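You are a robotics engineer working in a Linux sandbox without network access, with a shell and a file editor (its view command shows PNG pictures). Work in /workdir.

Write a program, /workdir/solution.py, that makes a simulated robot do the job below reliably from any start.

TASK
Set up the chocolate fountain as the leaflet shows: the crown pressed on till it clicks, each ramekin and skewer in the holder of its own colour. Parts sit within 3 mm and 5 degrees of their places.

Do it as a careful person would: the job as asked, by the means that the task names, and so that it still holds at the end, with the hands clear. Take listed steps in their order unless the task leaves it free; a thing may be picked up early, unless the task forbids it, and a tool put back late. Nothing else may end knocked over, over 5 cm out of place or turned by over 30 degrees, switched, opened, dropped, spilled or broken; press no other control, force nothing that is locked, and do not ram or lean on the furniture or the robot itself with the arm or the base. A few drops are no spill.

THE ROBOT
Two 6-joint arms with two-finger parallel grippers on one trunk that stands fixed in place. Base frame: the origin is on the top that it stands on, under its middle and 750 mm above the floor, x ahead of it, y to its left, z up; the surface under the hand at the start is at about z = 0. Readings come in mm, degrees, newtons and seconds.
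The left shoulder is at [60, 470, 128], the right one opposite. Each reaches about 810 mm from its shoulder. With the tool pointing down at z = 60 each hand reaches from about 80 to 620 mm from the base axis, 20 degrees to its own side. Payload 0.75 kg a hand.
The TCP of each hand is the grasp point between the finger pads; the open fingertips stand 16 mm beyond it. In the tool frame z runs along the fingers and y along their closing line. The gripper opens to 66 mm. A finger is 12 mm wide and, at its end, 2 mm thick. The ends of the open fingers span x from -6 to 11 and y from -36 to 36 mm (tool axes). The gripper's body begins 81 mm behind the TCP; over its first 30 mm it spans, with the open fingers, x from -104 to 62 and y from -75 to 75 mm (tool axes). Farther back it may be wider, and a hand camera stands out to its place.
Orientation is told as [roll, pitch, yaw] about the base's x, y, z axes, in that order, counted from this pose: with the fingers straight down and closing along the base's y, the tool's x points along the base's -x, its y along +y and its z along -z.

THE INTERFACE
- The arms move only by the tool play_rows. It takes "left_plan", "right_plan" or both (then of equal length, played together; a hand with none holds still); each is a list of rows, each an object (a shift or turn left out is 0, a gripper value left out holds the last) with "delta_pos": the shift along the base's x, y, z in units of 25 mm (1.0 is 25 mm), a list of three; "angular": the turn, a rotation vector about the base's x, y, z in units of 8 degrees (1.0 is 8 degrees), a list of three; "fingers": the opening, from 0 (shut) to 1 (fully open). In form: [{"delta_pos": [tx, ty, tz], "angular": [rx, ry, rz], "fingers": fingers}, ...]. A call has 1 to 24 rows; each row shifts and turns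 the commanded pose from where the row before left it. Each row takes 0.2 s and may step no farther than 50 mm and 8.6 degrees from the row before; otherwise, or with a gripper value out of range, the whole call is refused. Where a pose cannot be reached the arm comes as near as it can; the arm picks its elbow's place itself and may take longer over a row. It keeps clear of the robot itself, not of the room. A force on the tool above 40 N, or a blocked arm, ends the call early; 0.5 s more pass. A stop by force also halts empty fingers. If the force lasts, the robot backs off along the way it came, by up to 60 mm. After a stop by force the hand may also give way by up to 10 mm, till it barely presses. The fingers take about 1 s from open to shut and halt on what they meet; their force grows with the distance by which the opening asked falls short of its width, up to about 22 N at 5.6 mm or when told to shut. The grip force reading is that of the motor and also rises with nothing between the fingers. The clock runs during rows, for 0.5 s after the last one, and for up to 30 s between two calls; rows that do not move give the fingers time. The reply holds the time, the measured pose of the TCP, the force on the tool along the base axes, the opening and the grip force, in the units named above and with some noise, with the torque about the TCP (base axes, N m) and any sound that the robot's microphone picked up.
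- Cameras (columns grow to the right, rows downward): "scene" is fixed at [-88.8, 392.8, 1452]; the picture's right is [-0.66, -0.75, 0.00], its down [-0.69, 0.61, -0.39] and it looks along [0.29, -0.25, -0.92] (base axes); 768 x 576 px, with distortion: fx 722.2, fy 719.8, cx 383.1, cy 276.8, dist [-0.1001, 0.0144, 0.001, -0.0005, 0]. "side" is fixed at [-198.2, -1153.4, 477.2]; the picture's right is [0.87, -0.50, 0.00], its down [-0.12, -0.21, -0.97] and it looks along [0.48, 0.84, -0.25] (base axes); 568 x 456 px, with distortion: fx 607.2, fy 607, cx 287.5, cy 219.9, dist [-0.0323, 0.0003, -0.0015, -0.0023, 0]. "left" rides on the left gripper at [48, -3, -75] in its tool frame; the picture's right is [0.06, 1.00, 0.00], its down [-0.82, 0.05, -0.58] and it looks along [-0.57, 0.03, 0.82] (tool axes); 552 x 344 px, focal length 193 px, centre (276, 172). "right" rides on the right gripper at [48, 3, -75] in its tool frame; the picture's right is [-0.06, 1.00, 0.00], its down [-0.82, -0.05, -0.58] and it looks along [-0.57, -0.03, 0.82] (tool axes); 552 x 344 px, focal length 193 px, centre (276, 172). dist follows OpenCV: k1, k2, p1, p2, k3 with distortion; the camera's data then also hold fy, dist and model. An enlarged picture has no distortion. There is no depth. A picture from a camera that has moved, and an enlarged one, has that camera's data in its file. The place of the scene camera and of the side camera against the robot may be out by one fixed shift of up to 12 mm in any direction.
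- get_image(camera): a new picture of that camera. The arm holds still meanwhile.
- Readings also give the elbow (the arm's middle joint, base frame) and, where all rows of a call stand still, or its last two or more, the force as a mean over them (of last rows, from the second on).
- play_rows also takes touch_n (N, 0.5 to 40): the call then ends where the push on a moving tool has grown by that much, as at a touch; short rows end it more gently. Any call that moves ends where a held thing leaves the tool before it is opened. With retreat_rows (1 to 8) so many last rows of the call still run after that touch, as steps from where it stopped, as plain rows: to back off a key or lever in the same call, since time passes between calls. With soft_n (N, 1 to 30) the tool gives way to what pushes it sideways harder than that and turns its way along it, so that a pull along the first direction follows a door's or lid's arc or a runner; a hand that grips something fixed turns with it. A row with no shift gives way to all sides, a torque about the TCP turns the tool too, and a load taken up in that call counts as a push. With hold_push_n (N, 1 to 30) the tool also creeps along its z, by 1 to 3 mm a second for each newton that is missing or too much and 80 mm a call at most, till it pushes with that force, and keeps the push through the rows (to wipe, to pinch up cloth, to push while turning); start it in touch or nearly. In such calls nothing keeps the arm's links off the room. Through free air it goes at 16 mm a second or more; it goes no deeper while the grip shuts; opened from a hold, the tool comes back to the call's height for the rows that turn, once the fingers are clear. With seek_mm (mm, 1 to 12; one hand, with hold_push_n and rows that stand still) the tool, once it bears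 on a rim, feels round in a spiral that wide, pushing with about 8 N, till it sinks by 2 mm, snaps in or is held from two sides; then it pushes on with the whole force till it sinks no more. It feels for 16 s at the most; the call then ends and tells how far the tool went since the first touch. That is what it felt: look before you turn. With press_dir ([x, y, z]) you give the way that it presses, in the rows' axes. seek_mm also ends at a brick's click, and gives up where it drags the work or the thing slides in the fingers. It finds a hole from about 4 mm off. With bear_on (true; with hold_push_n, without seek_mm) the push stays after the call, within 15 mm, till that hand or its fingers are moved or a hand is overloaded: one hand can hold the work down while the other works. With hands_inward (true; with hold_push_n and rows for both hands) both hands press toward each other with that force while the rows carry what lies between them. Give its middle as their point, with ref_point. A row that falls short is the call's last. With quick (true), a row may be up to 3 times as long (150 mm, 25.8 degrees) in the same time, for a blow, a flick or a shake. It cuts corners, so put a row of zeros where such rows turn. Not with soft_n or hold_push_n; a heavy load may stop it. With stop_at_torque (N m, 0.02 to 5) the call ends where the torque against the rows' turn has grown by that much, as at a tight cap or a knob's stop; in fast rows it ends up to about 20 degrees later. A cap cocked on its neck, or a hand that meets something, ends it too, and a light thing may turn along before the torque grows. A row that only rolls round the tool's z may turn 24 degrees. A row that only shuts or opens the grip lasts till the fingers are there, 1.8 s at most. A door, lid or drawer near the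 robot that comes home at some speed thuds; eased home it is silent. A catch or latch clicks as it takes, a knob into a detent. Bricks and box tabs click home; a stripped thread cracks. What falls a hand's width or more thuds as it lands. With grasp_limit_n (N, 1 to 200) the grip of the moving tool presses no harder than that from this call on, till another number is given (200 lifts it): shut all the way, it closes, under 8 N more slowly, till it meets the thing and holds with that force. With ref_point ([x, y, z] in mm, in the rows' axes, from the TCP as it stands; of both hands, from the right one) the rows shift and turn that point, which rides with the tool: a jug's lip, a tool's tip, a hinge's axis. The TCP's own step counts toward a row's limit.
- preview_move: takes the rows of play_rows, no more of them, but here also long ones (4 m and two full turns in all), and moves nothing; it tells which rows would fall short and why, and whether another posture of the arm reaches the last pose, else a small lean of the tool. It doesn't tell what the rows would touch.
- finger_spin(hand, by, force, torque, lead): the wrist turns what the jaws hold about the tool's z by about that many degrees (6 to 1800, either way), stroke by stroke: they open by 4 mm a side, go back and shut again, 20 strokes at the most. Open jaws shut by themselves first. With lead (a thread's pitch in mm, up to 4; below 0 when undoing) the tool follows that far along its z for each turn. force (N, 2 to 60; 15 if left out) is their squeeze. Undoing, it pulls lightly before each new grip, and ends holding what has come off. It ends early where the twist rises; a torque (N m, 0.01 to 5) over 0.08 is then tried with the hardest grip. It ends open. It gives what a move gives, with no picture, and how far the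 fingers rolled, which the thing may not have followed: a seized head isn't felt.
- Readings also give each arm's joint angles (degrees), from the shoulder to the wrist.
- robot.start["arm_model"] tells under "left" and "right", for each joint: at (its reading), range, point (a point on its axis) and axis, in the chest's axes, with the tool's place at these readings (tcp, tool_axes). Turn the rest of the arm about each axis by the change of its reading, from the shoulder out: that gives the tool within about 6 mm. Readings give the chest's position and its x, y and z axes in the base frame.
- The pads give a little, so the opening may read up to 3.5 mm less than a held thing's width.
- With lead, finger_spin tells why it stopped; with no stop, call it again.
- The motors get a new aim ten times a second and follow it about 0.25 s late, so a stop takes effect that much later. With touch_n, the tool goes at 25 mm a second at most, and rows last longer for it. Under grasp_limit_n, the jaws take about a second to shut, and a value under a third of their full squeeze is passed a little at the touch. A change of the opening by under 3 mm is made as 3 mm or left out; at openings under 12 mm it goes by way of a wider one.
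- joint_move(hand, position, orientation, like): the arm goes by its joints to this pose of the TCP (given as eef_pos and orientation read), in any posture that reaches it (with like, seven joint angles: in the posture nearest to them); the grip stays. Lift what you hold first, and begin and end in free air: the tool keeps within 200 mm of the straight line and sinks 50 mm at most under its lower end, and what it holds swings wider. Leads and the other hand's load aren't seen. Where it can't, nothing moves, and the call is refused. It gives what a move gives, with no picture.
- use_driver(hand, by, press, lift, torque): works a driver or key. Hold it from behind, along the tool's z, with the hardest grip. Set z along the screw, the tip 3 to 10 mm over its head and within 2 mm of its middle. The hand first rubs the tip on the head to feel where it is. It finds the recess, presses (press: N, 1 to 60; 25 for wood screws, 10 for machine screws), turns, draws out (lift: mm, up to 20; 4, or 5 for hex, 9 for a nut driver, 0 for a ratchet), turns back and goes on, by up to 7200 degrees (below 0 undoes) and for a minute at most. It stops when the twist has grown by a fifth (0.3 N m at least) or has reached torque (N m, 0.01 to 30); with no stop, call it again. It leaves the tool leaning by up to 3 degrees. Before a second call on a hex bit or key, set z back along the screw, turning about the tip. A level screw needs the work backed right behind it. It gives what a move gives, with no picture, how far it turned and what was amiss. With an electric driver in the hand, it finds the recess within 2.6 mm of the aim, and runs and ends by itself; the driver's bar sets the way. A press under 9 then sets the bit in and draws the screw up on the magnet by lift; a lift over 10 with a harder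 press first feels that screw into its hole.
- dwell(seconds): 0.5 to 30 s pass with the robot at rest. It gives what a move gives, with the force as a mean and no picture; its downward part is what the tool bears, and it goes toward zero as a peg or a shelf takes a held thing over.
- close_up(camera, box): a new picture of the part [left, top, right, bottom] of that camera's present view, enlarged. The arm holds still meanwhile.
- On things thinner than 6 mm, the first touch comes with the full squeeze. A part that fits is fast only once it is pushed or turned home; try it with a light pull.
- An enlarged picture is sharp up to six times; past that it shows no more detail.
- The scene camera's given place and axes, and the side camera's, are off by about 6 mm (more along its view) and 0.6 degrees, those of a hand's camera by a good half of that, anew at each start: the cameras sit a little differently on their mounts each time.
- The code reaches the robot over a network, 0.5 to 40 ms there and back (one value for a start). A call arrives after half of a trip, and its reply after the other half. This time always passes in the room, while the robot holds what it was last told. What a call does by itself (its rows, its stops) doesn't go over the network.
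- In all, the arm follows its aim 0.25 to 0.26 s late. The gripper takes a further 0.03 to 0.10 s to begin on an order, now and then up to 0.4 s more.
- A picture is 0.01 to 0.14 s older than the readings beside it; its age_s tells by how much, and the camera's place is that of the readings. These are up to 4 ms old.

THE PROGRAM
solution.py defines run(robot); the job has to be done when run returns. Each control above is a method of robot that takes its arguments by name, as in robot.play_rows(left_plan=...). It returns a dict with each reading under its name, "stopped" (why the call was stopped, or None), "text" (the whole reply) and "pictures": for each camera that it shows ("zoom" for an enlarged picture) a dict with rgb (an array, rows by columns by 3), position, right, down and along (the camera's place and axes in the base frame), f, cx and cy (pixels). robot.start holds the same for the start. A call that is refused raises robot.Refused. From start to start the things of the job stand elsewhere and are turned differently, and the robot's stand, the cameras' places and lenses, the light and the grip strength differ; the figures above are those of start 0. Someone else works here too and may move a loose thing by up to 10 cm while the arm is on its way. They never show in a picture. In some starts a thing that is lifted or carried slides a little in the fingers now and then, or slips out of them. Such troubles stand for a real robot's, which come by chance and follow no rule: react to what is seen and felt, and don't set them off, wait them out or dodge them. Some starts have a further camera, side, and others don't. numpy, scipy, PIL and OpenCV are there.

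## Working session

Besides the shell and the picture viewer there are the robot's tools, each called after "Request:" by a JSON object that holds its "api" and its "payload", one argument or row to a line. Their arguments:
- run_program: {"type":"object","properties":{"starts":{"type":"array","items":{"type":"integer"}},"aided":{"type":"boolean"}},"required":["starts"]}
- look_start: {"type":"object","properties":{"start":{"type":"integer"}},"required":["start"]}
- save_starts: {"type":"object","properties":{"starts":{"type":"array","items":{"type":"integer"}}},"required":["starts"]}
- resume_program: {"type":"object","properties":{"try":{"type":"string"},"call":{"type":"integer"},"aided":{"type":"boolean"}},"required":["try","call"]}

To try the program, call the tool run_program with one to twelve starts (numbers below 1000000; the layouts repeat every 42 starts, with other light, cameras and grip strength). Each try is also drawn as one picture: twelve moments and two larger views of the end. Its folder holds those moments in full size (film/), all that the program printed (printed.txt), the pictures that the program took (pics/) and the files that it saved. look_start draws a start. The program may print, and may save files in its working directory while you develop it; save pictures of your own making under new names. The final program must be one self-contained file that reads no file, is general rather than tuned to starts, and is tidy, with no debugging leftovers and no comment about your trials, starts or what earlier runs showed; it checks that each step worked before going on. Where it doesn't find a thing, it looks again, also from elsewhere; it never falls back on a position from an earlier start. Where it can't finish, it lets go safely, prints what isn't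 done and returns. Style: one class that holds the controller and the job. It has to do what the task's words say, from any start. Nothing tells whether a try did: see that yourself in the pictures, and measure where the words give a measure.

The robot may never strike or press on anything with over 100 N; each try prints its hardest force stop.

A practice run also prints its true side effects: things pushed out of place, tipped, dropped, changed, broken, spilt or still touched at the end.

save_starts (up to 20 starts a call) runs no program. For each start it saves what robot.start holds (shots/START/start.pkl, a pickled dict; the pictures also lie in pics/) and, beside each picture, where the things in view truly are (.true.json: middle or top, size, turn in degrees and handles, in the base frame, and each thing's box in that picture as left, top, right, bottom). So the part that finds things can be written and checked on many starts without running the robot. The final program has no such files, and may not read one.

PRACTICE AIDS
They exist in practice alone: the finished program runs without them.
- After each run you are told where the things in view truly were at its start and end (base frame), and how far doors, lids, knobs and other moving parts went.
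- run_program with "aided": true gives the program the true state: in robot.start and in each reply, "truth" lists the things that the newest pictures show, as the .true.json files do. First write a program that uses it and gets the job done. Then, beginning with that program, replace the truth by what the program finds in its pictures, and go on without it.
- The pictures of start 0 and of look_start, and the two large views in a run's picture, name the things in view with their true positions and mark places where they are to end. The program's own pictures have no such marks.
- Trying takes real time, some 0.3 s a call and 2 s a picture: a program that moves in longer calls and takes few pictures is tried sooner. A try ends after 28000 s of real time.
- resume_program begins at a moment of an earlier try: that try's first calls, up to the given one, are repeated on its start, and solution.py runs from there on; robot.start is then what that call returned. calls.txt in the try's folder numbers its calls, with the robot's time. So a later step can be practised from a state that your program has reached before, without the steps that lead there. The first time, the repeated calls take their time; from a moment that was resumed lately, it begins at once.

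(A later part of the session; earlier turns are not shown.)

```bash
cd /workdir/dev; cat src/d_job.py | sed -n 420,880p
```

```text
        rough = self.base.frame
        for arm in self.arms.values():
            self.park(self.other(arm))
            for stance in LOOKOUTS:
                joints = self.lookout(arm, self.base.frame[:3, 3] + 40 * UP, *stance)
                if joints is None:
                    continue
                self.travel(arm, joints)
                view = self.take_view(arm.side, apply(self.base.frame, circle(140, 20, 12)), 15)
                known = len(self.seen_by(arm)) > 2
                doubt = np.diag([4 if known else 6] * 3 + [(1 if known else 3) * DEG] * 3) ** 2
                fit = locate(view, bodies([self.base]), view.frame[:3, 3], doubt, lens_doubt=0.01)
                if fit.score >= FOUND:
                    loose = fit.doubt + np.diag([0.4] * 3 + [0.1 * DEG] * 3 + [0.001]) ** 2
                    self.sightings.append(Record(
                        side=arm.side, told=view.told, lens=arm.lens * (1 + fit.motion[6]),
                        camera=inverse(fit.move @ self.base.frame) @ view.frame,
                        weight=inverse(np.linalg.cholesky(loose))))
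                    self.adjust(rough)
            if len(self.seen_by(arm)) < 3:
                raise RuntimeError("the " + arm.side + " hand's camera doesn't see the base")

    def seen_by(self, arm):
        return [seen for seen in self.sightings if seen.side == arm.side]

    def adjust(self, rough):
        """Sets the base's place and the arms' errors to what best explains all sightings."""
        spread = np.r_[10, 10, DEG, np.tile(np.r_[np.radians([1, 1.5, 1.5, 2, 2, 3]), [2] * 3, [4] * 3,
                                                  [0.4 * DEG] * 3, 0.008], 2)]

        def errors(values):
            out, values = [values], values * spread
            self.base.frame = pose(turn(2, math.atan2(rough[1, 0], rough[0, 0]) + values[2]),
                                   np.r_[rough[:2, 3] + values[:2], BOARD_TOP])
            for arm, own in zip(self.arms.values(), values[3:].reshape(2, -1)):
                arm.shoulder = arm.home = SHOULDERS[arm.side] + own[6:9]
                arm.offsets, arm.lens = own[:6], 1 + own[15]
                arm.mount = arm.told_mount @ twist(own[9:15], np.zeros(3))
                mine = self.seen_by(arm)
                if mine:
                    model = chain(arm.shoulder, np.array([seen.told for seen in mine]) + arm.offsets)[0] @ arm.mount
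                    real = self.base.frame @ np.array([seen.camera for seen in mine])
                    off = np.c_[model[:, :3, 3] - real[:, :3, 3],
                                to_vector(model[:, :3, :3] @ np.swapaxes(real[:, :3, :3], 1, 2)),
                                [seen.lens - arm.lens for seen in mine]]
                    out += [seen.weight @ row for seen, row in zip(mine, off)]
            return np.concatenate(out)

        errors(least_squares(errors, np.zeros(len(spread)), loss="soft_l1", f_scale=2, max_nfev=12).x)

    def register_scene(self):
        """Corrects the scene camera's pose so that it shows the base where the hands found it."""
        self.park_both()
        centre = self.base.frame[:3, 3]
        view = self.take_view("scene", centre, 170)
        lever = np.eye(6)
        lever[:3, 3:] = np.cross(np.eye(3), centre - view.frame[:3, 3]).T
        fit = locate(view, bodies([self.base]), centre, lever @ np.diag([7.0] * 3 + [0.5 * DEG] * 3) ** 2 @ lever.T)
        if fit.score < FOUND:
            raise RuntimeError("the base is not where the hands saw it")
        self.scene_fix = inverse(fit.move) @ self.scene_fix
        for name, (places, radius, height) in HOLDERS.items():
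            self.holder_colours[name] = np.array([
                colour_at(view, apply(fit.move @ self.base.frame, at + circle(radius, height, 40)),
                          [(SHAPES["base"], fit.move @ self.base.frame)]) for at in places])

    # ------------------------------------------------------------ finding the parts

    @staticmethod
    def resting_poses(name, tilt, place):
        """Poses of a part that lies so tilted at a place, facing every way."""
        item = SHAPES[name][0]
        count = max(1, round(2 * np.pi * math.sin(tilt * DEG) * item.radius / 10))
        rotations = turn(2, np.arange(count) * 2 * np.pi / count) @ turn(1, tilt * DEG)
        height = -(surface_points(name) @ rotations[0, 2]).min()
        return pose(rotations, place - rotations @ item.middle * (1, 1, 0) + height * UP)

    def height_over(self, points, part):
        """How far the points are from the board, the table and all that is known there but the part."""
        gap = points[:, 2] - self.floor(points, -8)
        for shape, frame in self.others([part]):
            gap = np.minimum(gap, distance_from(shape, frame, points))
        return gap

    def rested(self, part, frame, view):
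        """The pose slid along the line of sight, which tells distance poorly, to where the part bears."""
        ray = middle(part.kind, frame) - view.frame[:3, 3]
        if frame[2, 2] > 0.98 and part.kind in ("auger", "skewer"):
            drop = 2 * BOARD_TOP - frame[2, 3]
            return shifted(frame, ray / ray[2] * drop) if abs(drop) < 25 else frame
        slides = np.arange(-60, 61)[:, None] * ray / norm(ray)
        points = (apply(frame, surface_points(part.kind)) + slides[:, None]).reshape(-1, 3)
        bears = self.height_over(points, part).reshape(len(slides), -1).min(1) < 0.5
        return shifted(frame, min(slides[1:][bears[1:] & ~bears[:-1]], key=norm, default=0 * UP))

    def on_table(self, points):
        """Whether the points are over the table, and not over the robot's feet or behind the leaflet."""
        local = apply(inverse(self.rack), points)[:, :2]
        feet = np.min([norm(points[:, :2] - shoulder[:2]) for shoulder in SHOULDERS.values()], 0)
        return (((local > TABLE[0]) & (local < TABLE[1])).all(1) & (feet > 118) & (points[:, 0] > NEAR_EDGE)
                & (self.room_gap(points * (1, 1, 0) + 30 * UP) > 0))

    def is_free(self, part, frame):
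        """Whether the part could lie there without being inside something else."""
        points, centre = apply(frame, surface_points(part.kind)), middle(part.kind, frame)
        if (not self.on_table(centre[None])[0] or points[:, 2].min() < -14
                or any(norm(centre - spot) < 15 for spot in part.refuted)):
            return False
        for thing in [self.base] + self.parts:
            if thing is not part and thing.frame is not None:
                alike = thing.kind == part.kind or not (thing is self.base or thing.placed)
                reach = max(0.6 * SHAPES[thing.kind][0].profile[:, 0].max(), 15)
                if alike and norm((centre - middle(thing.kind, thing.frame))[:2]) < reach:
                    return False
                if (distance_from(SHAPES[thing.kind], thing.frame, points) < 0.5).mean() > 0.2:
                    return False
        return True

    def newness(self, part, frame):
        """How much of the part, at frame, lies where the table has changed since it was last surely seen."""
        points = surface_points(part.kind)
        points = apply(frame, points[norm(points[:, :2]) > 4])
        return changed_share(part.backdrop.view, self.last_glance,
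                             points[~hidden(self.others([part]), self.last_glance.frame[:3, 3], points)])

    def is_genuine(self, part, fit):
        """Whether a fit shows the part itself, and not edges of things that are known to be there."""
        view, frame = fit.view, fit.frame
        sight = middle(part.kind, frame) - view.frame[:3, 3]
        if not fit.score or part.kind == "skewer" and abs(sight @ frame[:3, 2]) > 0.99 * norm(sight):
            return False
        whole = visible_edges(view, [(SHAPES[part.kind], frame)], cropped=False)
        if len(fit.edges.points) < 0.45 * len(whole.points):
            return False
        if part.backdrop and norm(frame[:3, 3] - part.backdrop.place[:3, 3]) > 30 and self.newness(part, frame) < 0.55:
            return False
        known = visible_edges(view, self.others([part]), gap=2, most=20000).points
        gaps = KDTree(pixels(view, known)).query(pixels(view, fit.edges.points))[0] * norm(sight) / view.focal
        return (gaps < 0.9).mean() < 0.55 and self.is_free(part, self.rested(part, frame, view))

    def fit_upright(self, part, tiles):
        """The best fits of the part standing upright anywhere on the tiles."""
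        hits = [hit + (view,) for place, view in tiles
                for hit in scan(view, SHAPES[part.kind], [pose(position=place)], CELL, 5)]
        hits = sorted((hit for hit in hits if self.is_free(part, hit[1])), key=lambda hit: -hit[0])
        fits = sorted((self.fit_part(view, part, frame, (4, 4, 6), 6) for _, frame, view in hits[:5]),
                      key=lambda fit: -fit.score)
        return [self.look_closer(fit.view.camera, part, fit.frame, (2, 2, 5), 5) for fit in fits[:1]]

    def fit_lying(self, part, view, spot):
        """The best fits of the part lying near a spot in any tilt."""
        shape, tilts = SHAPES[part.kind], KINDS[part.kind].rests
        if part.kind == "skewer" and part.tries < 5:
            tilts = (76, 88, 100)
        elif part.backdrop or part.tries > 1:
            tilts += tuple(tilt for tilt in range(0, 181, 18) if min(abs(np.subtract(tilts, tilt))) > 8)
        hits = [hit for tilt in tilts for hit in scan(
            view, shape, self.resting_poses(part.kind, tilt, spot), 5 + 0.7 * shape[0].radius, 3, 1)]
        hits.sort(key=lambda hit: -hit[0])
        fits = [self.fit_part(view, part, frame, (3, 3, 5), 7) for _, frame in hits[:30]]
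        return sorted(fits, key=lambda fit: -fit.evidence)[:5]

    def oddities(self, tiles):
        """Spots on the table that stand out from the wood and that no known thing accounts for."""
        ticks = np.arange(-CELL - 30, CELL + 31, 2.0)
        square, known = np.stack(np.broadcast_arrays(ticks[:, None], ticks, 15), -1), []
        for thing in self.fixtures + self.parts:
            for item in SHAPES[thing.kind] if thing.frame is not None else ():
                points = apply(thing.frame, surface_points(item.name) + item.at)
                known.append(points[points[:, 2] > 2 * BOARD_TOP + 4] if among(thing, self.fixtures) else points)
        plans = []
        for place, view in tiles:
            view, grid = Record(**{**vars(view), "mask": view.mask.copy()}), place + square
            for points in filter(len, known):
                local = apply(inverse(view.frame), points)
                if local[:, 2].min() > 20:
                    cover(view, local)
            plans.append((view, grid, self.on_table(grid.reshape(-1, 3)).reshape(len(ticks), -1)))
        spots = sorted(odd_spots(plans), key=lambda odd: -odd[0] / (1 + (norm(odd[1] - self.base.frame[:3, 3]) < 140)))
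        return [spot * (1, 1, 0) + self.floor(spot) * UP for _, spot in spots[:7]]

    def novelties(self, part):
        """Spots that have changed since the part was last seen at rest; the one that it left comes last."""
        view, reach, spots = self.last_glance, SHAPES[part.kind][0].radius, []
        scale = view.focal / view.frame[2, 3]
        strength = cv2.GaussianBlur(changes(part.backdrop.view, view), (0, 0), 0.3 * reach * scale)
        summits = np.argwhere((strength == cv2.dilate(strength, np.ones((9, 9)))) & (strength > 0.03))
        for k in peaks(summits, strength[tuple(summits.T)], 20, 0.5 * reach * scale):
            ray = view.frame[:3, :3] @ np.r_[summits[k, ::-1] - view.centre, view.focal]
            points = view.frame[:3, 3] + ray / ray[2] * (np.arange(260, -2, -2)[:, None] - view.frame[2, 3])
            spots.append(points[(self.height_over(points, part) < 1).argmax()])
        spots = [spot for spot in spots if self.on_table(spot[None])[0]][:6]
        return sorted(spots, key=lambda spot: norm((spot - middle(part.kind, part.backdrop.place))[:2]) < 0.7 * reach)

    def accept(self, parts, fits, least):
        """Notes the best of these rival fits if it is good enough; else gives them all back."""
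        for fit in sorted(fits, key=lambda fit: -fit.evidence):
            part = missing(parts).get(fit.kind)
            if part and fit.evidence >= least and self.is_genuine(part, fit):
                self.note(part, fit)
                return []
        return fits

    def search_spots(self, parts, camera, spots, doubtful=()):
        """Seeks parts in any tilt at the spots, and takes the best doubtful fits last.  True if all show."""
        doubtful = list(doubtful)
        for spot in spots:
            if missing(parts):
                view = self.take_view(camera, spot, 110)
                doubtful += self.accept(parts, [fit for part in missing(parts).values()
                                                for fit in self.fit_lying(part, view, spot)], CERTAIN)
        for _ in parts:
            self.accept(parts, doubtful, LIKELY + 0.03)
        return not missing(parts)

    def search(self, parts, tiles):
        """Seeks parts on the tiles: upright anywhere, then in any tilt at the oddities.  True if all show."""
        doubtful = []
        for name in [part.kind for part in parts if part.kind != "skewer"]:
            doubtful += self.accept(parts, self.fit_upright(missing(parts)[name], tiles), CERTAIN)
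        return self.search_spots(parts, tiles[0][1].camera, self.oddities(tiles), doubtful)

    def look_closer(self, camera, part, frame, shift, tilt):
        view = self.take_view(camera, apply(frame, surface_points(part.kind)), 10 + 2 * np.max(shift))
        return self.fit_part(view, part, frame, shift, tilt)

    def note(self, part, fit):
        """Records where a part was found.  It keeps the colour that it had, unless it is another of its kind."""
        if part.kind in HOLDERS:
            colour = colour_of(fit)
            lost = [other for other in self.parts if other.kind == part.kind and other.frame is None]
            if all(other.colour is not None for other in lost):
                twin = min(lost, key=lambda other: norm(other.colour - colour))
                colour, twin.colour = twin.colour, part.colour
            part.colour = colour
        part.frame, part.trust = self.rested(part, fit.frame, fit.view), fit.evidence

    def match_colours(self):
        """Gives each loose ramekin and skewer the free holder that is most like it in colour."""
        for name, colours in self.holder_colours.items():
            parts = [part for part in self.parts if part.kind == name and part.colour is not None]
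            free = [k for k in range(len(colours)) if all(part.holder != k for part in parts if part.placed)]
            loose = [part for part in parts if not part.placed]
            if loose:
                for i, k in zip(*linear_sum_assignment([norm(colours[free] - part.colour) ** 2 for part in loose])):
                    loose[i].holder = free[k]

    def rate_rack(self, view, rack):
        """Merit and pose of the six places along a rack's line whose outlines and colours best suit the skewers."""
        def fit_rack(frame):
            fit = locate(view, [(SHAPES["full rack"], frame)], frame[:3, 3], doubt_of(frame, (3, 3, 1), 0.3, 2))
            return fit.move @ frame

        rack, sample, merits = fit_rack(rack), Record(kind="skewer"), []
        fits = [self.fit_part(view, sample, rack @ pose(position=(0, SOCKET_PITCH * (k - 5.5), 0)), 1.5, 2)
                for k in range(12)]
        scores = np.array([fit.score if len(fit.edges.points) >= 25 else FOUND for fit in fits])
        colours = np.array([colour_of(fit) for fit in fits])
        for six in (slice(k, k + 6) for k in range(7)):
            merits.append(scores[six].mean() * likeness(colours[six], self.holder_colours["skewer"]))
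        return max(merits), fit_rack(rack @ pose(position=(0, SOCKET_PITCH * (np.argmax(merits) - 3), 0)))

    def find_rack(self, tiles):
        """Finds the row of skewers, and with it the board, which has to carry the base, and the leaflet."""
        yaws, hits, camera = turn(2, np.arange(-6, 7, 3) * DEG), [], tiles[0][1].camera
        for place, view in tiles:
            for score, frame in scan(view, SHAPES["full rack"], pose(yaws, place + BOARD_TOP * UP), CELL, 3):
                base = (self.base.frame - frame)[:2, 3]
                if (base > BOARD[0] + 60).all() and (base < BOARD[1] - 60).all():
                    hits.append((score, frame))
        places, scores = np.array([frame[:3, 3] * (1, 0.2, 1) for _, frame in hits]), np.array([s for s, _ in hits])
        ends = np.array([(0, y * SOCKET_PITCH, z) for y in (-6, 6) for z in (0, 130)])
        rated = [self.rate_rack(self.take_view(camera, apply(hits[k][1], ends), 15), hits[k][1])
                 for k in peaks(places, scores, 6, 15)]
        merit, rack = max(rated, key=lambda pair: pair[0], default=(0, None))
        if merit < FOUND:
            return False
        self.rack = pose(turn(2, math.atan2(rack[1, 0], rack[0, 0])), rack[:3, 3] * (1, 1, 0))
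        self.fixtures.append(Record(kind="rack", frame=rack))
        self.sockets = [rack @ pose(position=socket) for socket in SOCKETS]
        view = self.take_view(camera, apply(rack, ends * (1, 0.45, 1)), 15)
        for socket in self.sockets:
            part = self.add_part("skewer")
            fit = self.fit_part(view, part, socket, 1, 2)
            if fit.score >= FOUND and len(fit.edges.points) >= 40:
                self.note(part, fit)
        return True

    def add_part(self, name):
        self.parts.append(Record(kind=name, frame=None, last_seen=None, refuted=[], colour=None, holder=None,
                                 spot=None, placed=False, tries=0, backdrop=None, trust=0))
        return self.parts[-1]

    def survey(self):
        """Finds the parts; any that doesn't show yet is sought again when its turn comes."""
        looks = self.looks(WORKSPACE, 45)
        tiles = next(looks)
        if not any(self.find_rack(some) for some in itertools.chain([tiles], looks)):
            raise RuntimeError("the skewers' rack doesn't show")
        self.park_both()
        for name in ("basin",) + ON_THE_TOWER[:3] + ("tower", "auger") + ("ramekin",) * 3 + ("crown",):
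            self.add_part(name)
        self.search([part for part in self.parts if part.frame is None], tiles)
        self.fixtures += [Record(kind="stand", frame=pose(position=part.frame[:3, 3]))
                          for part in self.parts if part.kind == "auger" and part.frame is not None]
        self.parts.sort(key=lambda part: ORDER.index(part.kind))
        self.match_colours()

    def glance(self):
        """Looks over the whole table, checks loose parts where it has changed, and keeps the view for later."""
        self.park_both()
        view = self.take_view("scene", WORKSPACE, CELL)
        self.last_glance = Record(**{name: getattr(view, name)
                                     for name in ("frame", "focal", "centre", "size", "rgb", "mask")})
        self.review([part for part in self.parts if part.backdrop and part.frame is not None and not part.placed
                     and self.newness(part, part.frame) > 0.3])
        for part in self.parts:
            if part.frame is not None and part.last_seen is None:
                part.backdrop = Record(view=self.last_glance, place=part.frame)

    def find_again(self, part):
        """Seeks a part that is not where it was: there first, then where the table has changed, then all over."""
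        if part.backdrop and self.newness(part, part.backdrop.place) < 0.3:
            part.backdrop = None
        guesses = [(part.last_seen, 5, 8)] if part.last_seen is not None else []
        if part.kind not in HOLDERS or part.holder is not None:
            guesses.append((self.seat(part), (3, 3, 5), 6))
        if part.kind == "skewer":
            guesses += [(socket, 1.5, 2) for socket in self.sockets if self.is_free(part, socket)]
        self.accept([part], [self.look_closer("scene", part, *guess) for guess in guesses], 0.62)
        if not (part.frame is not None or part.backdrop and self.search_spots([part], "scene", self.novelties(part))
                or any(self.search([part], tiles) for tiles in self.looks(WORKSPACE, 45))):
            part.refuted.clear()
            raise RuntimeError("the " + part.kind + " can't be found")
        self.match_colours()

    @staticmethod
    def lose(part):
        if part.frame is not None:
            part.last_seen, part.frame, part.placed = part.frame, None, False

    def review(self, parts):
        """Checks with the scene camera that parts in plain sight are where they should be."""
        def is_missing(fit):
            return len(fit.edges.points) >= 30 and fit.score < FOUND

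        parts = [part for part in parts if part.frame is not None and not among(part, self.held())]
        if parts:
            view = self.take_view("scene", np.concatenate([outline(part) for part in parts]), 15)
            for part in parts:
                shift = 1.2 if part.placed and part.kind != "skewer" else 2.5
                if (is_missing(self.fit_part(view, part, part.frame, shift, shift))
                        and is_missing(self.look_closer("scene", part, part.frame, shift, shift))):
                    self.lose(part)

    def review_base(self):
        """Follows the base, and what stands on it, if the scene camera shows that it has moved."""
        placed, frame = [part for part in self.parts if part.placed], self.base.frame
        view = self.take_view("scene", frame[:3, 3], 170)
        fit = locate(view, bodies([self.base]), frame[:3, 3], doubt_of(frame, (3, 3, 0.1), 0.02, 1.5),
                     self.others([self.base]))
        move = fit.move
        if fit.score < FOUND - 0.1 and len(fit.edges.points) > 100:
            found = self.find_base()
            move = pose(turn(2, math.atan2(found[1, 0], found[0, 0])), (*found[:2, 3], BOARD_TOP)) @ inverse(frame)
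        if norm(apply(move @ frame, circle(120, 0, 4)) - apply(frame, circle(120, 0, 4))).max() > 1.5:
            for thing in [self.base] + placed:
                thing.frame = move @ thing.frame

    # ------------------------------------------------------------ choosing grips

    def held(self):
        return [arm.part for arm in self.arms.values() if arm.part]

    def seat(self, part):
        """Where the part is to go: its place on the base, or a spot where it is set aside."""
        if part.spot is not None:
            return part.spot
        holder = HOLDERS[part.kind][0][part.holder] if part.kind in HOLDERS else 0
        return self.base.frame @ pose(position=KINDS[part.kind].seat * UP + holder)

    def lift_for(self, part, grip):
        """How far the part has to be raised to come free, also from the fountain itself."""
        off = apply(inverse(self.seat(part)), part.frame[:3, 3])
        return max(grip.lift, (KINDS[part.kind].rise - off[2]) * (norm(off[:2]) < 15))

    def hold_for(self, part, grip, lean):
        """The part's pose in the tool's frame when the tool leans by so many degrees from its axis."""
        rotation, point = turn(1, -lean * DEG) @ DOWNWARD, apply(part.frame, (grip.low + 6) * UP)
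        depth = min(grip.depth, max(3.0, point[2] - self.floor(point) - 1.5))
        corner = 6.25 * abs(math.sin(lean * DEG))
        height = depth * math.cos(lean * DEG) + (grip.low + corner if abs(lean) <= 90 else grip.high - corner)
        return inverse(pose(rotation, height * UP - rotation @ (3.2, 0, FINGER[0, 0] - depth)))

    @staticmethod
    def wide_enough(part):
        if part.kind == "skewer" and part.frame[2, 2] < 0.5:
            return 19
        return min(FULL_OPENING, max(KINDS[part.kind].width + 12, 26))

    @staticmethod
    def way_out(tool, frame, name):
        """The shift that takes the open fingers off a part."""
        back = -tool[..., :3, 2] + 0.4 * UP
        tips = apply(inverse(frame), apply(tool, (3, 0, FINGER[0, 0])))
        above = np.maximum(0, SHAPES[name][0].profile[:, 1].max() - tips[..., 2])
        return back / norm(back)[..., None] * (28 + np.minimum(above, 25))[..., None]

    def stances(self, arm, part, grip, hold, frame, rise, spins):
        """Cost and tool pose for each way round a part at frame: to come or go open, and to lift or lower it."""
        tools = frame @ pose(turn(2, spins)) @ inverse(hold)
        out, joints = self.way_out(tools, frame, part.kind), solve(arm.shoulder, tools)
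        moves = [solve(arm.shoulder, shifted(tools, shift), joints)
                 for shift in (out / 2, out, rise * UP / 2, rise * UP)]
        cost = strain(joints)
        for moved in moves:
            cost = np.maximum(cost, strain(moved))
            cost[abs(moved - joints).max(1) > 50 * DEG] = np.inf
        for failed in self.failed_stances:
            unlike = ((tools - failed)[:, :3] ** 2 / (0.4, 0.4, 0.4, 40 ** 2)).sum((1, 2))
            cost += 4 * np.exp(-unlike)
        able = np.flatnonzero(cost < np.inf)
        if len(able):
            was, part.frame = part.frame, frame
            away = [] if self.other(arm).part and frame is was else [self.other(arm)]
            gaps = [self.clearance(arm, posture[able], self.wide_enough(part), ignore=away, close=[part]) + more
                    for posture, more in ((joints, 0), (moves[0], 0), (moves[1], -3))]
            gaps += [self.clearance(arm, posture[able], grip.width, ignore=away + [part]) for posture in moves[2:]]
            gaps, part.frame = np.array(gaps), was
            cost[able] += np.where(gaps.min(0) < self.least_gap, np.inf, (np.maximum(0, 14 - gaps) ** 2).sum(0) / 50)
        return cost, tools

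    def best_stance(self, arm, part, grip, hold, frame, rise, near=None):
        """Cost and tool pose of the cheapest stance; with near, among those close to that tool pose."""
        spins, extra = np.arange(0, 360, 10) * DEG, 0
        if frame[2, 2] < 0.9:
            spins = np.r_[spins, math.atan2(frame[2, 1], frame[2, 0]) + np.array([0, np.pi])]
        if near is not None:
            between = inverse(frame) @ near @ hold
            turns = np.array([0, -5, 5, -10, 10, -15, 15])
            spins = math.atan2(between[1, 0] - between[0, 1], between[0, 0] + between[1, 1]) + turns * DEG
            extra = abs(turns) / 5
        cost, tools = self.stances(arm, part, grip, hold, frame, rise, spins)
        return cost.min(), tools[(cost + extra).argmin()]

    def plan(self, part, goal, rise, arms=None, grip=None):
        """The best arm and lean to take the part where it lies and bring it to the goal; cost inf if none."""
        grip, best = grip or KINDS[part.kind], Record(cost=np.inf)
        lift = 0 if among(part, self.held()) else self.lift_for(part, grip)
        for lean in sorted(grip.leans, key=lambda lean: abs(lean - grip.lean)):
            hold = self.hold_for(part, grip, lean)
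            for arm in arms or self.arms.values():
                cost = ((lean - grip.lean) / min(30, np.ptp(grip.leans) / 3)) ** 2
                if cost < best.cost:
                    more, tool = self.best_stance(arm, part, grip, hold, part.frame, lift)
                    cost += more
                if cost < best.cost:
                    cost += self.best_stance(arm, part, grip, hold, goal, rise)[0]
                if cost < best.cost:
                    best = Record(cost=cost, arm=arm, grip=grip, hold=hold, tool=tool, lift=lift, lean=lean)
        return best
```

```bash
cd /workdir/dev; cat src/d_job.py | sed -n 880,1332p
```

```text
        return best

    def spare_poses(self, part):
        """Poses in which the part can be set down with room round it: upright ones, then lying ones."""
        grid = np.array([(x, y, 0.0) for x in range(130, int(self.rack[0, 3]) - 70, 15) for y in range(-400, 401, 15)])
        reach = SHAPES[part.kind][0].radius + 8
        level = self.floor(grid, reach) == self.floor(grid, -reach)
        grid[:, 2] = self.floor(grid)
        room = np.minimum.reduce([norm(grid[:, :2] - shoulder[:2]) - 170 for shoulder in SHOULDERS.values()]
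                                 + [norm(grid[:, :2]) - 90])
        for thing in self.fixtures + self.parts:
            if thing is not part and thing.frame is not None:
                for item in SHAPES[thing.kind]:
                    room = np.minimum(room, norm((grid - apply(thing.frame, item.at + item.middle))[:, :2]) - item.radius)
        grid, room = grid[level & (room > reach)], room[level & (room > reach)]
        merit = np.minimum(room - reach, 35) - 0.1 * norm(grid - self.base.frame[:3, 3] * (0.8, 0.3, 1))
        spots = grid[peaks(grid, merit, 6, 70)]
        poses = [pose(position=spot) for spot in spots if part.kind != "skewer"]
        tilts = (83, 68) if part.kind == "skewer" else [tilt for tilt in KINDS[part.kind].rests if tilt > 80]
        for tilt, spot in itertools.product(tilts, spots[:2]):
            frames = self.resting_poses(part.kind, tilt, spot)
            poses += list(frames[::len(frames) // 6])
        return poses

    def plan_relay(self, part, limit):
        """A plan that sets the part down where a second grip can bring it home, both cheaper than limit."""
        was, best = part.frame, Record(cost=np.inf)
        for spot in self.spare_poses(part):
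            part.frame = spot
            onward = self.plan(part, self.seat(part), KINDS[part.kind].rise).cost
            part.frame = was
            if onward < min(limit, best.cost):
                plan = self.plan(part, spot, KINDS[part.kind].lift)
                plan.cost, plan.spot = max(plan.cost, onward), spot
                best = plan if plan.cost < min(limit, best.cost) else best
            if best.cost < 4:
                break
        return best

    def plan_passing(self, part):
        """A plan that brings a skewer to its holder by way of the other hand."""
        was, best = part.frame, Record(cost=np.inf)
        for placer in self.arms.values():
            part.frame = self.meeting()
            onward = self.plan(part, self.seat(part), KINDS[part.kind].rise, [placer]).cost
            part.frame = was
            for arm, grip, bother in ((self.other(placer), BY_THE_NECK, 3), (placer, BY_THE_END, 8)):
                if onward + bother < best.cost:
                    plan = self.plan(part, self.meeting(), 0, [arm], grip)
                    plan.cost = max(plan.cost, onward) + bother
                    best = plan if plan.cost < best.cost else best
        return best

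    # ------------------------------------------------------------ taking

    def aim_at(self, arm, part, plan, tool):
        """Looks at the part from just off the tool's pose and gives the pose that grips it as it is seen."""
        planned, grasped = middle(part.kind, part.frame), apply(part.frame, 105 * UP)
        self.approach(arm, tool, self.way_out(tool, part.frame, part.kind))
        if not self.look_at(arm.side, part, 3, 3, least=LIKELY):
            part.refuted.append(planned)
            self.lose(part)
            raise RuntimeError("the " + part.kind + " is not where it was")
        if self.held():
            error = apply(part.frame, 105 * UP) - grasped
            arm.shoulder, part.frame = arm.shoulder - error, shifted(part.frame, -error)
        else:
            near = [other for other in self.parts if other is not part and not other.placed
                    and other.frame is not None and norm(middle(other.kind, other.frame) - planned) < 230]
            self.review(near)
            if any(other.frame is None for other in near):
                raise RuntimeError("something has been moved")
            if part.kind == "skewer" and part.frame[2, 2] > 0.99:
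                # The fingers are to stand it upright in its socket, where it would wedge if it leant.
                across = np.cross(UP, np.cross(tool[:3, 1], UP))
                part.frame = with_axis(part.frame, part.frame[:3, 2] - across * (across @ part.frame[:3, 2]))
        self.least_gap = min(self.least_gap, 0)
        cost, tool = self.best_stance(arm, part, plan.grip, plan.hold, part.frame, plan.lift, near=tool)
        if cost == np.inf:
            raise RuntimeError("no room for the fingers at the " + part.kind)
        return tool

    def close_in(self, arm, part, plan):
        """Goes to the part and grips it."""
        tool = self.stance = plan.tool
        arm.opening = self.wide_enough(part)
        for _ in range(3):
            tool = self.aim_at(arm, part, plan, tool)
            out = self.way_out(tool, part.frame, part.kind)
            if norm(shifted(tool, out)[:3, 3] - self.tool(arm)[:3, 3]) < 12:
                break
        self.glide(arm, shifted(tool, 0.6 * out))
        self.glide(arm, shifted(tool, 0.1 * out), step=8)
        self.settle(arm, tool, PADS, 1.2, 0.8, 1.3)
        if norm(apply(self.tool(arm), PADS) - apply(tool, PADS)) > 5:
            raise RuntimeError("the fingers don't get round the " + part.kind)
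        width = self.set_fingers(arm, 0)
        if not plan.grip.width - 6 < width < plan.grip.width + 4:
            raise RuntimeError("the grip on the " + part.kind + " failed")
        arm.part, arm.grip, arm.hold, arm.opening = part, plan.grip, inverse(self.tool(arm)) @ part.frame, width
        arm.sighted, self.least_gap = False, GAPS[0]

    def lift(self, arm, height):
        """Raises the part; lets it go again if it drags its rack up with it or slides in the fingers."""
        part, start, hold = arm.part, self.tool(arm), arm.hold
        if part.kind == "skewer":
            self.glide(arm, shifted(start, 18 * UP), step=6)
            if self.tool(arm)[2, 3] < start[2, 3] + 14 - part.tries / 2:
                self.glide(arm, shifted(start, -2 * UP), step=6)
                self.release(arm)
                raise RuntimeError("the skewer sticks")
        self.glide(arm, shifted(start, height * UP), step=8)
        self.look_in_hand(arm)
        slide = (middle(part.kind, start @ hold) - middle(part.kind, start @ arm.hold))[2]
        if slide > 3 and part.kind not in ("auger", "tower", "skewer") and part.tries < 6:
            self.glide(arm, shifted(start, (slide + 4) * UP), step=6)
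            self.glide(arm, shifted(start, (slide - 1) * UP), step=3, learn=0)
            self.release(arm)
            raise RuntimeError("the " + part.kind + " slid in the fingers")

    def fetch(self, part):
        """Picks the part up in the way that gets it to its place, directly or by a detour; gives the arm."""
        for self.least_gap in GAPS:
            plan = self.plan(part, self.seat(part), KINDS[part.kind].rise)
            if plan.cost > (4 if part.kind == "skewer" else 10):
                detour = self.plan_passing(part) if part.kind == "skewer" else self.plan_relay(part, plan.cost - 3)
                plan = detour if detour.cost < plan.cost else plan
            if plan.cost < np.inf:
                break
        else:
            self.lose(part)
            raise RuntimeError("no grip suits the " + part.kind)
        self.close_in(plan.arm, part, plan)
        part.last_seen, part.refuted, part.trust = None, [], 1
        part.backdrop = Record(view=self.last_glance, place=part.frame)
        self.lift(plan.arm, plan.lift)
        part.spot = getattr(plan, "spot", None)
        return plan.arm

    def meeting(self):
        """Where a skewer is passed from hand to hand: between the mast and the fountain."""
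        return pose(position=(max(self.base.frame[0, 3] - 150, 160), 0, 150))

    def hand_over(self, giver):
        """Passes a skewer to the other hand, which takes whichever end of the handle is free."""
        part, taker = giver.part, self.other(giver)
        cost, tool = self.best_stance(giver, part, giver.grip, giver.hold, self.meeting(), 0)
        if cost == np.inf:
            raise RuntimeError("the skewer can't be held out")
        self.approach(giver, tool, 0)
        self.look_in_hand(giver)
        for self.least_gap in (GAPS[0], 1, -1):
            if giver.grip is BY_THE_NECK:
                plan = self.plan(part, self.seat(part), KINDS[part.kind].rise, [taker])
            else:
                plan = self.plan(part, part.frame, 0, [taker], BY_THE_NECK)
            if plan.cost < np.inf:
                break
        else:
            raise RuntimeError("the other hand can't take the skewer")
        self.close_in(taker, part, plan)
        giver.part, giver.opening = None, 30
        self.set_fingers(giver, giver.opening)
        away = self.tool(giver)
        self.glide(giver, shifted(away, -60 * away[:3, 2]), step=15)
        self.park(giver)
        self.look_in_hand(taker)
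        return taker

    # ------------------------------------------------------------ placing

    def align(self, arm, part, view, point):
        """Corrects the arm's model so that near a point it agrees with what the part goes on."""
        if part.kind in ON_THE_TOWER:
            group = [other for other in self.parts if other.placed and other.kind in ("tower",) + ON_THE_TOWER]
        else:
            group = [self.base] + [other for other in self.parts if other.placed and other.kind in ORDER[:2]]
        fit = locate(view, bodies(group), point, doubt_of(self.base.frame, 1.8, 0.4, 0.5), self.others(group))
        if fit.score < FOUND or len(fit.edges.points) < 20:
            return False
        arm.shoulder, view.frame = arm.shoulder - fit.motion[:3], shifted(view.frame, -fit.motion[:3])
        part.frame = shifted(part.frame, -fit.motion[:3])
        return True

    def seat_view(self, arm, part):
        """A view of the part and the surroundings of its seat."""
        around = circle(30, -25, 8) if part.kind in ON_THE_TOWER else circle(90, 0, 8)
        return self.take_view(arm.side, np.r_[outline(part), apply(self.seat(part), around)], 15)

    def look_at_seat(self, arm, height):
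        """Measures the part in the hand and what it goes on in one view.  False if the latter doesn't show."""
        part = arm.part
        part.frame = self.tool(arm) @ arm.hold
        view = self.seat_view(arm, part)
        self.look_in_hand(arm, view)
        return self.align(arm, part, view, apply(self.seat(part), height * UP))

    def over_seat(self, arm, height):
        """The tool's pose that holds its part so high over the seat, turned as it is now."""
        seat = self.seat(arm.part)
        frame = with_axis(self.tool(arm) @ arm.hold, seat[:3, 2])
        return pose(frame[:3, :3], seat[:3, 3] + height * UP) @ inverse(arm.hold)

    def height(self, arm):
        """How high the held part is over its seat."""
        return apply(self.tool(arm), arm.hold[:3, 3])[2] - self.seat(arm.part)[2, 3]

    def press(self, arm, height, aside=0, stir=0.0):
        """Lowers the part toward a height, stirring it round at the end; tells the height it got to."""
        goal = shifted(self.over_seat(arm, height), aside)
        path = self.line(arm, goal, 4)
        if stir:
            turns = [polar(stir * min(1, k / 3, (18 - k) / 3), 45 * k) for k in range(1, 19)]
            path += list(solve(arm.shoulder, shifted(goal, np.array(turns)), path[-1]))
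        self.follow(arm, path, learn=0)
        self.check_grip(arm)
        return self.height(arm)

    def descend(self, arm, height):
        """Lowers the part in stages, so that it can't be forced if it jams."""
        while self.height(arm) > height + 6:
            aim = max(height, self.height(arm) - 24)
            if self.press(arm, aim) > aim + 6 and self.press(arm, aim, stir=2) > aim + 6:
                raise RuntimeError("the " + arm.part.kind + " jams")

    def pass_gate(self, arm, height, level, aside):
        """Lines the part up over a narrow place and lowers it in; backs off and tries again if it sticks."""
        for attempt in range(6):
            self.descend(arm, height + 6)
            if self.height(arm) < height + 1.5:
                self.glide(arm, self.over_seat(arm, height + 6), step=6)
            if aside < 2:
                self.look_at_seat(arm, height + level)
            nudge = polar(2 * aside * (attempt > 1), 90 * attempt)
            self.settle(arm, shifted(self.over_seat(arm, height + 4), nudge), apply(arm.hold, level * UP),
                        aside, 2.5, 5)
            if (aside >= 2 or self.press(arm, height - 8, nudge) < height - 3.5
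                    or self.press(arm, height - 9, nudge, stir=2.5) < height - (2 if attempt > 1 else 3.5)):
                return
        raise RuntimeError("the " + arm.part.kind + " doesn't go in")

    def press_home(self, arm):
        """Presses the part down till it bears on its seat, and the crown till it clicks."""
        part = arm.part
        if part.kind == "crown" and part.spot is None:
            for push in (4, 10, 16, 22, 28, 34):
                self.press(arm, -push)
                if self.clicked:
                    return
        elif self.press(arm, -3) > min(KINDS[part.kind].gates[-1][0] / 3, 3.5) and part.spot is None:
            self.press(arm, -6, stir=2)

    def place(self, arm):
        """Brings the held part over its seat, lowers it home and lets it go."""
        part = arm.part
        details, home = KINDS[part.kind], part.spot is None
        rise, gates = (details.rise, details.gates) if home else (details.lift, ())
        cost, tool = self.best_stance(arm, part, arm.grip, arm.hold, self.seat(part), rise)
        if cost == np.inf:
            raise RuntimeError("the " + part.kind + " can't be placed as it is held")
        self.stance, arm.sighted = tool, False
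        self.approach(arm, tool, rise * UP)
        if part.kind == "skewer" and gates:
            self.sight_tip(arm)
        if not home:
            self.look_in_hand(arm)
        elif not self.look_at_seat(arm, gates[0][0]):
            self.review_base()
        if norm(self.over_seat(arm, rise)[:2, 3] - self.tool(arm)[:2, 3]) > 35:
            raise RuntimeError("the " + part.kind + " is not over its place")
        self.glide(arm, self.over_seat(arm, gates[0][0] + 14 if gates else rise - 8))
        for gate in gates:
            self.pass_gate(arm, *gate)
        self.descend(arm, 4)
        self.press_home(arm)
        self.release(arm)
        view = self.seat_view(arm, part)
        if home:
            self.align(arm, part, view, part.frame[:3, 3])
        if part.kind == "skewer" and home:
            part.frame = self.seat(part)
            found = self.fit_part(view, part, part.frame, 1.5, 1.5).score > FOUND + 0.1
        else:
            found = self.look_at(arm.side, part, 1.5, 2, view)
        part.spot = None
        if not found:
            self.lose(part)

    def release(self, arm):
        """Eases the push, opens the fingers and draws the hand away."""
        self.follow(arm, [self.joints(arm)], learn=0)
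        part, tool = arm.part, self.tool(arm)
        part.frame = tool @ arm.hold
        arm.part, arm.opening = None, self.wide_enough(part)
        self.set_fingers(arm, arm.opening)
        self.glide(arm, shifted(tool, self.way_out(tool, part.frame, part.kind)), step=8)

    def check_seated(self, part):
        """Counts the part as placed if it was last seen in its seat."""
        if part.frame is not None:
            seat = self.seat(part)
            off = inverse(seat) @ part.frame
            slack = 1.8 if part.kind in ("auger", "skewer") else 1
            seated = max(norm(off[:2, 3]) / 3.5, abs(off[2, 3]) / 3, angle_between(off[:3, 2], UP) / DEG / 4.5) < slack
            part.placed = seated and (part.kind != "crown" or self.clicked or part.tries > 3)
            if part.placed:
                part.frame = pose(with_axis(part.frame, UP)[:3, :3], seat[:3, 3])
        return part.placed

    # ------------------------------------------------------------ recovering

    def back_off(self, arm):
        """Takes the hand clear of the work, with its part if that is still between the fingers."""
        part = arm.part
        # Only the tower can slide on to a narrower step of its own and still be held.
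        if part and self.set_fingers(arm, 0) < (27 if part.kind == "tower" else arm.opening - 4):
            part.frame, part.spot, arm.part = self.tool(arm) @ arm.hold, None, None
            self.lose(part)
        if arm.part:
            part.frame, arm.opening = self.tool(arm) @ arm.hold, self.reading[arm.side + "_opening"]
            if self.clearance(arm, self.joints(arm), arm.opening, (part, arm.hold)) < 20:
                self.glide(arm, shifted(self.tool(arm), self.lift_for(part, arm.grip) * UP), step=8, learn=0)
        elif not arm.parked:
            self.set_fingers(arm, arm.opening)
            tool = self.tool(arm)
            if self.clearance(arm, self.joints(arm), arm.opening) < 15:
                self.glide(arm, shifted(tool, 15 * UP - 35 * tool[:3, 2]), step=8, learn=0)

    def set_aside(self, arm):
        """Puts the held part down in a free spot or, failing that, on whatever lies below."""
        part = arm.part
        for spot in self.spare_poses(part):
            if self.best_stance(arm, part, arm.grip, arm.hold, spot, KINDS[part.kind].lift)[0] < np.inf:
                part.spot = spot
                self.attempt(self.place, arm)
                break
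        if arm.part:
            for _ in range(30):
                goal = shifted(self.tool(arm), -15 * UP)
                if not self.follow(arm, self.line(arm, goal, 5), learn=0) or self.tool(arm)[2, 3] > goal[2, 3] + 7:
                    break
            self.release(arm)
            self.lose(part)
        part.spot = None

    def recover(self, part):
        """Gets back to a known state after a step went wrong."""
        if self.stance is not None:
            self.failed_stances.append(self.stance)
        self.least_gap = GAPS[0]
        for arm in sorted(self.arms.values(), key=lambda arm: arm.part is not None):
            self.attempt(self.back_off, arm)
            if arm.part is None and self.other(arm).part:
                self.attempt(self.park, arm)
        for arm in self.arms.values():
            if arm.part is None:
                self.park(arm)
            elif part.tries % 2 == 0 and arm.grip is KINDS["skewer"]:
                arm.grip = BY_THE_END
            elif self.stance is None and part.tries > 1 or part.tries % (6 if part.kind == "skewer" else 2) == 0:
                self.set_aside(arm)
                self.park(arm)
        if not self.held():
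            self.review_all()
            if part.tries % 3 == 0 and part.trust < CERTAIN + 0.05:
                # A thing that can't be got at may have been mistaken for the part.
                self.lose(part)
                part.refuted += [middle(part.kind, part.last_seen)] if part.last_seen is not None else []

    def review_all(self):
        self.review_base()
        loose = [part for part in self.parts if part.frame is not None and not part.placed]
        for side in (-1, 1):
            self.review([part for part in loose if part.frame is not None
                         and side * (part.frame[1, 3] - self.base.frame[1, 3]) > 0])
        self.review([part for part in self.parts if part.placed])

    def attempt(self, step, *arguments):
        """Runs a step and tells whether it got through."""
        try:
            step(*arguments)
        except self.troubles as trouble:
            self.last_trouble = str(trouble)
            return False
        return True

    # ------------------------------------------------------------ the whole job

    def get_ready(self):
        self.park_both()
        self.fixtures, self.parts, self.sightings = [], [], []
        self.base = self.rack = None
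        self.base = Record(kind="base", frame=self.find_base())
        self.fixtures.append(self.base)
        self.calibrate()
        self.register_scene()
        self.survey()

    def install(self, part):
        """Brings a part to its place, or a stage nearer to it."""
        arm, self.stance = next((arm for arm in self.arms.values() if arm.part is part), None), None
        if arm is None:
            self.glance()
            for lost in self.parts:
                if lost is not part and lost.frame is None and lost.tries < 2:
                    lost.tries += not self.attempt(self.find_again, lost)
            if part.frame is None:
                self.find_again(part)
            self.park_both()
            if self.check_seated(part):
                return
            arm = self.fetch(part)
        else:
            self.look_in_hand(arm)
        while arm.grip is not KINDS[part.kind]:
            arm = self.hand_over(arm)
        self.place(arm)
        self.check_seated(part)

    def finish(self):
        for arm in self.arms.values():
            if arm.part:
                self.attempt(self.set_aside, arm)
            self.park(arm)
        self.review_all()

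    def run(self):
        if not any(self.attempt(self.get_ready) for _ in range(3)):
            print("Not done: nothing was set up, because", self.last_trouble)
            return
        for _ in range(3):
            while todo := [part for part in self.parts if not part.placed]:
                part = min((part for part in todo if part.kind == todo[0].kind),
                           key=lambda part: (not among(part, self.held()), part.tries // 2))
                part.tries += 1
                if part.tries > 10:
                    break
                if not self.attempt(self.install, part):
                    self.attempt(self.recover, part)
            self.attempt(self.finish)
            if todo or all(part.placed for part in self.parts):
                break
        left = [part.kind for part in self.parts if not part.placed]
        if left:
            print("Not in place:", ", ".join(left), "-", self.last_trouble)
        elif not self.clicked:
            print("All parts are in place, but the crown was not heard to click.")
        else:
            print("The fountain is set up.")


def run(robot):
    FountainJob(robot).run()
```

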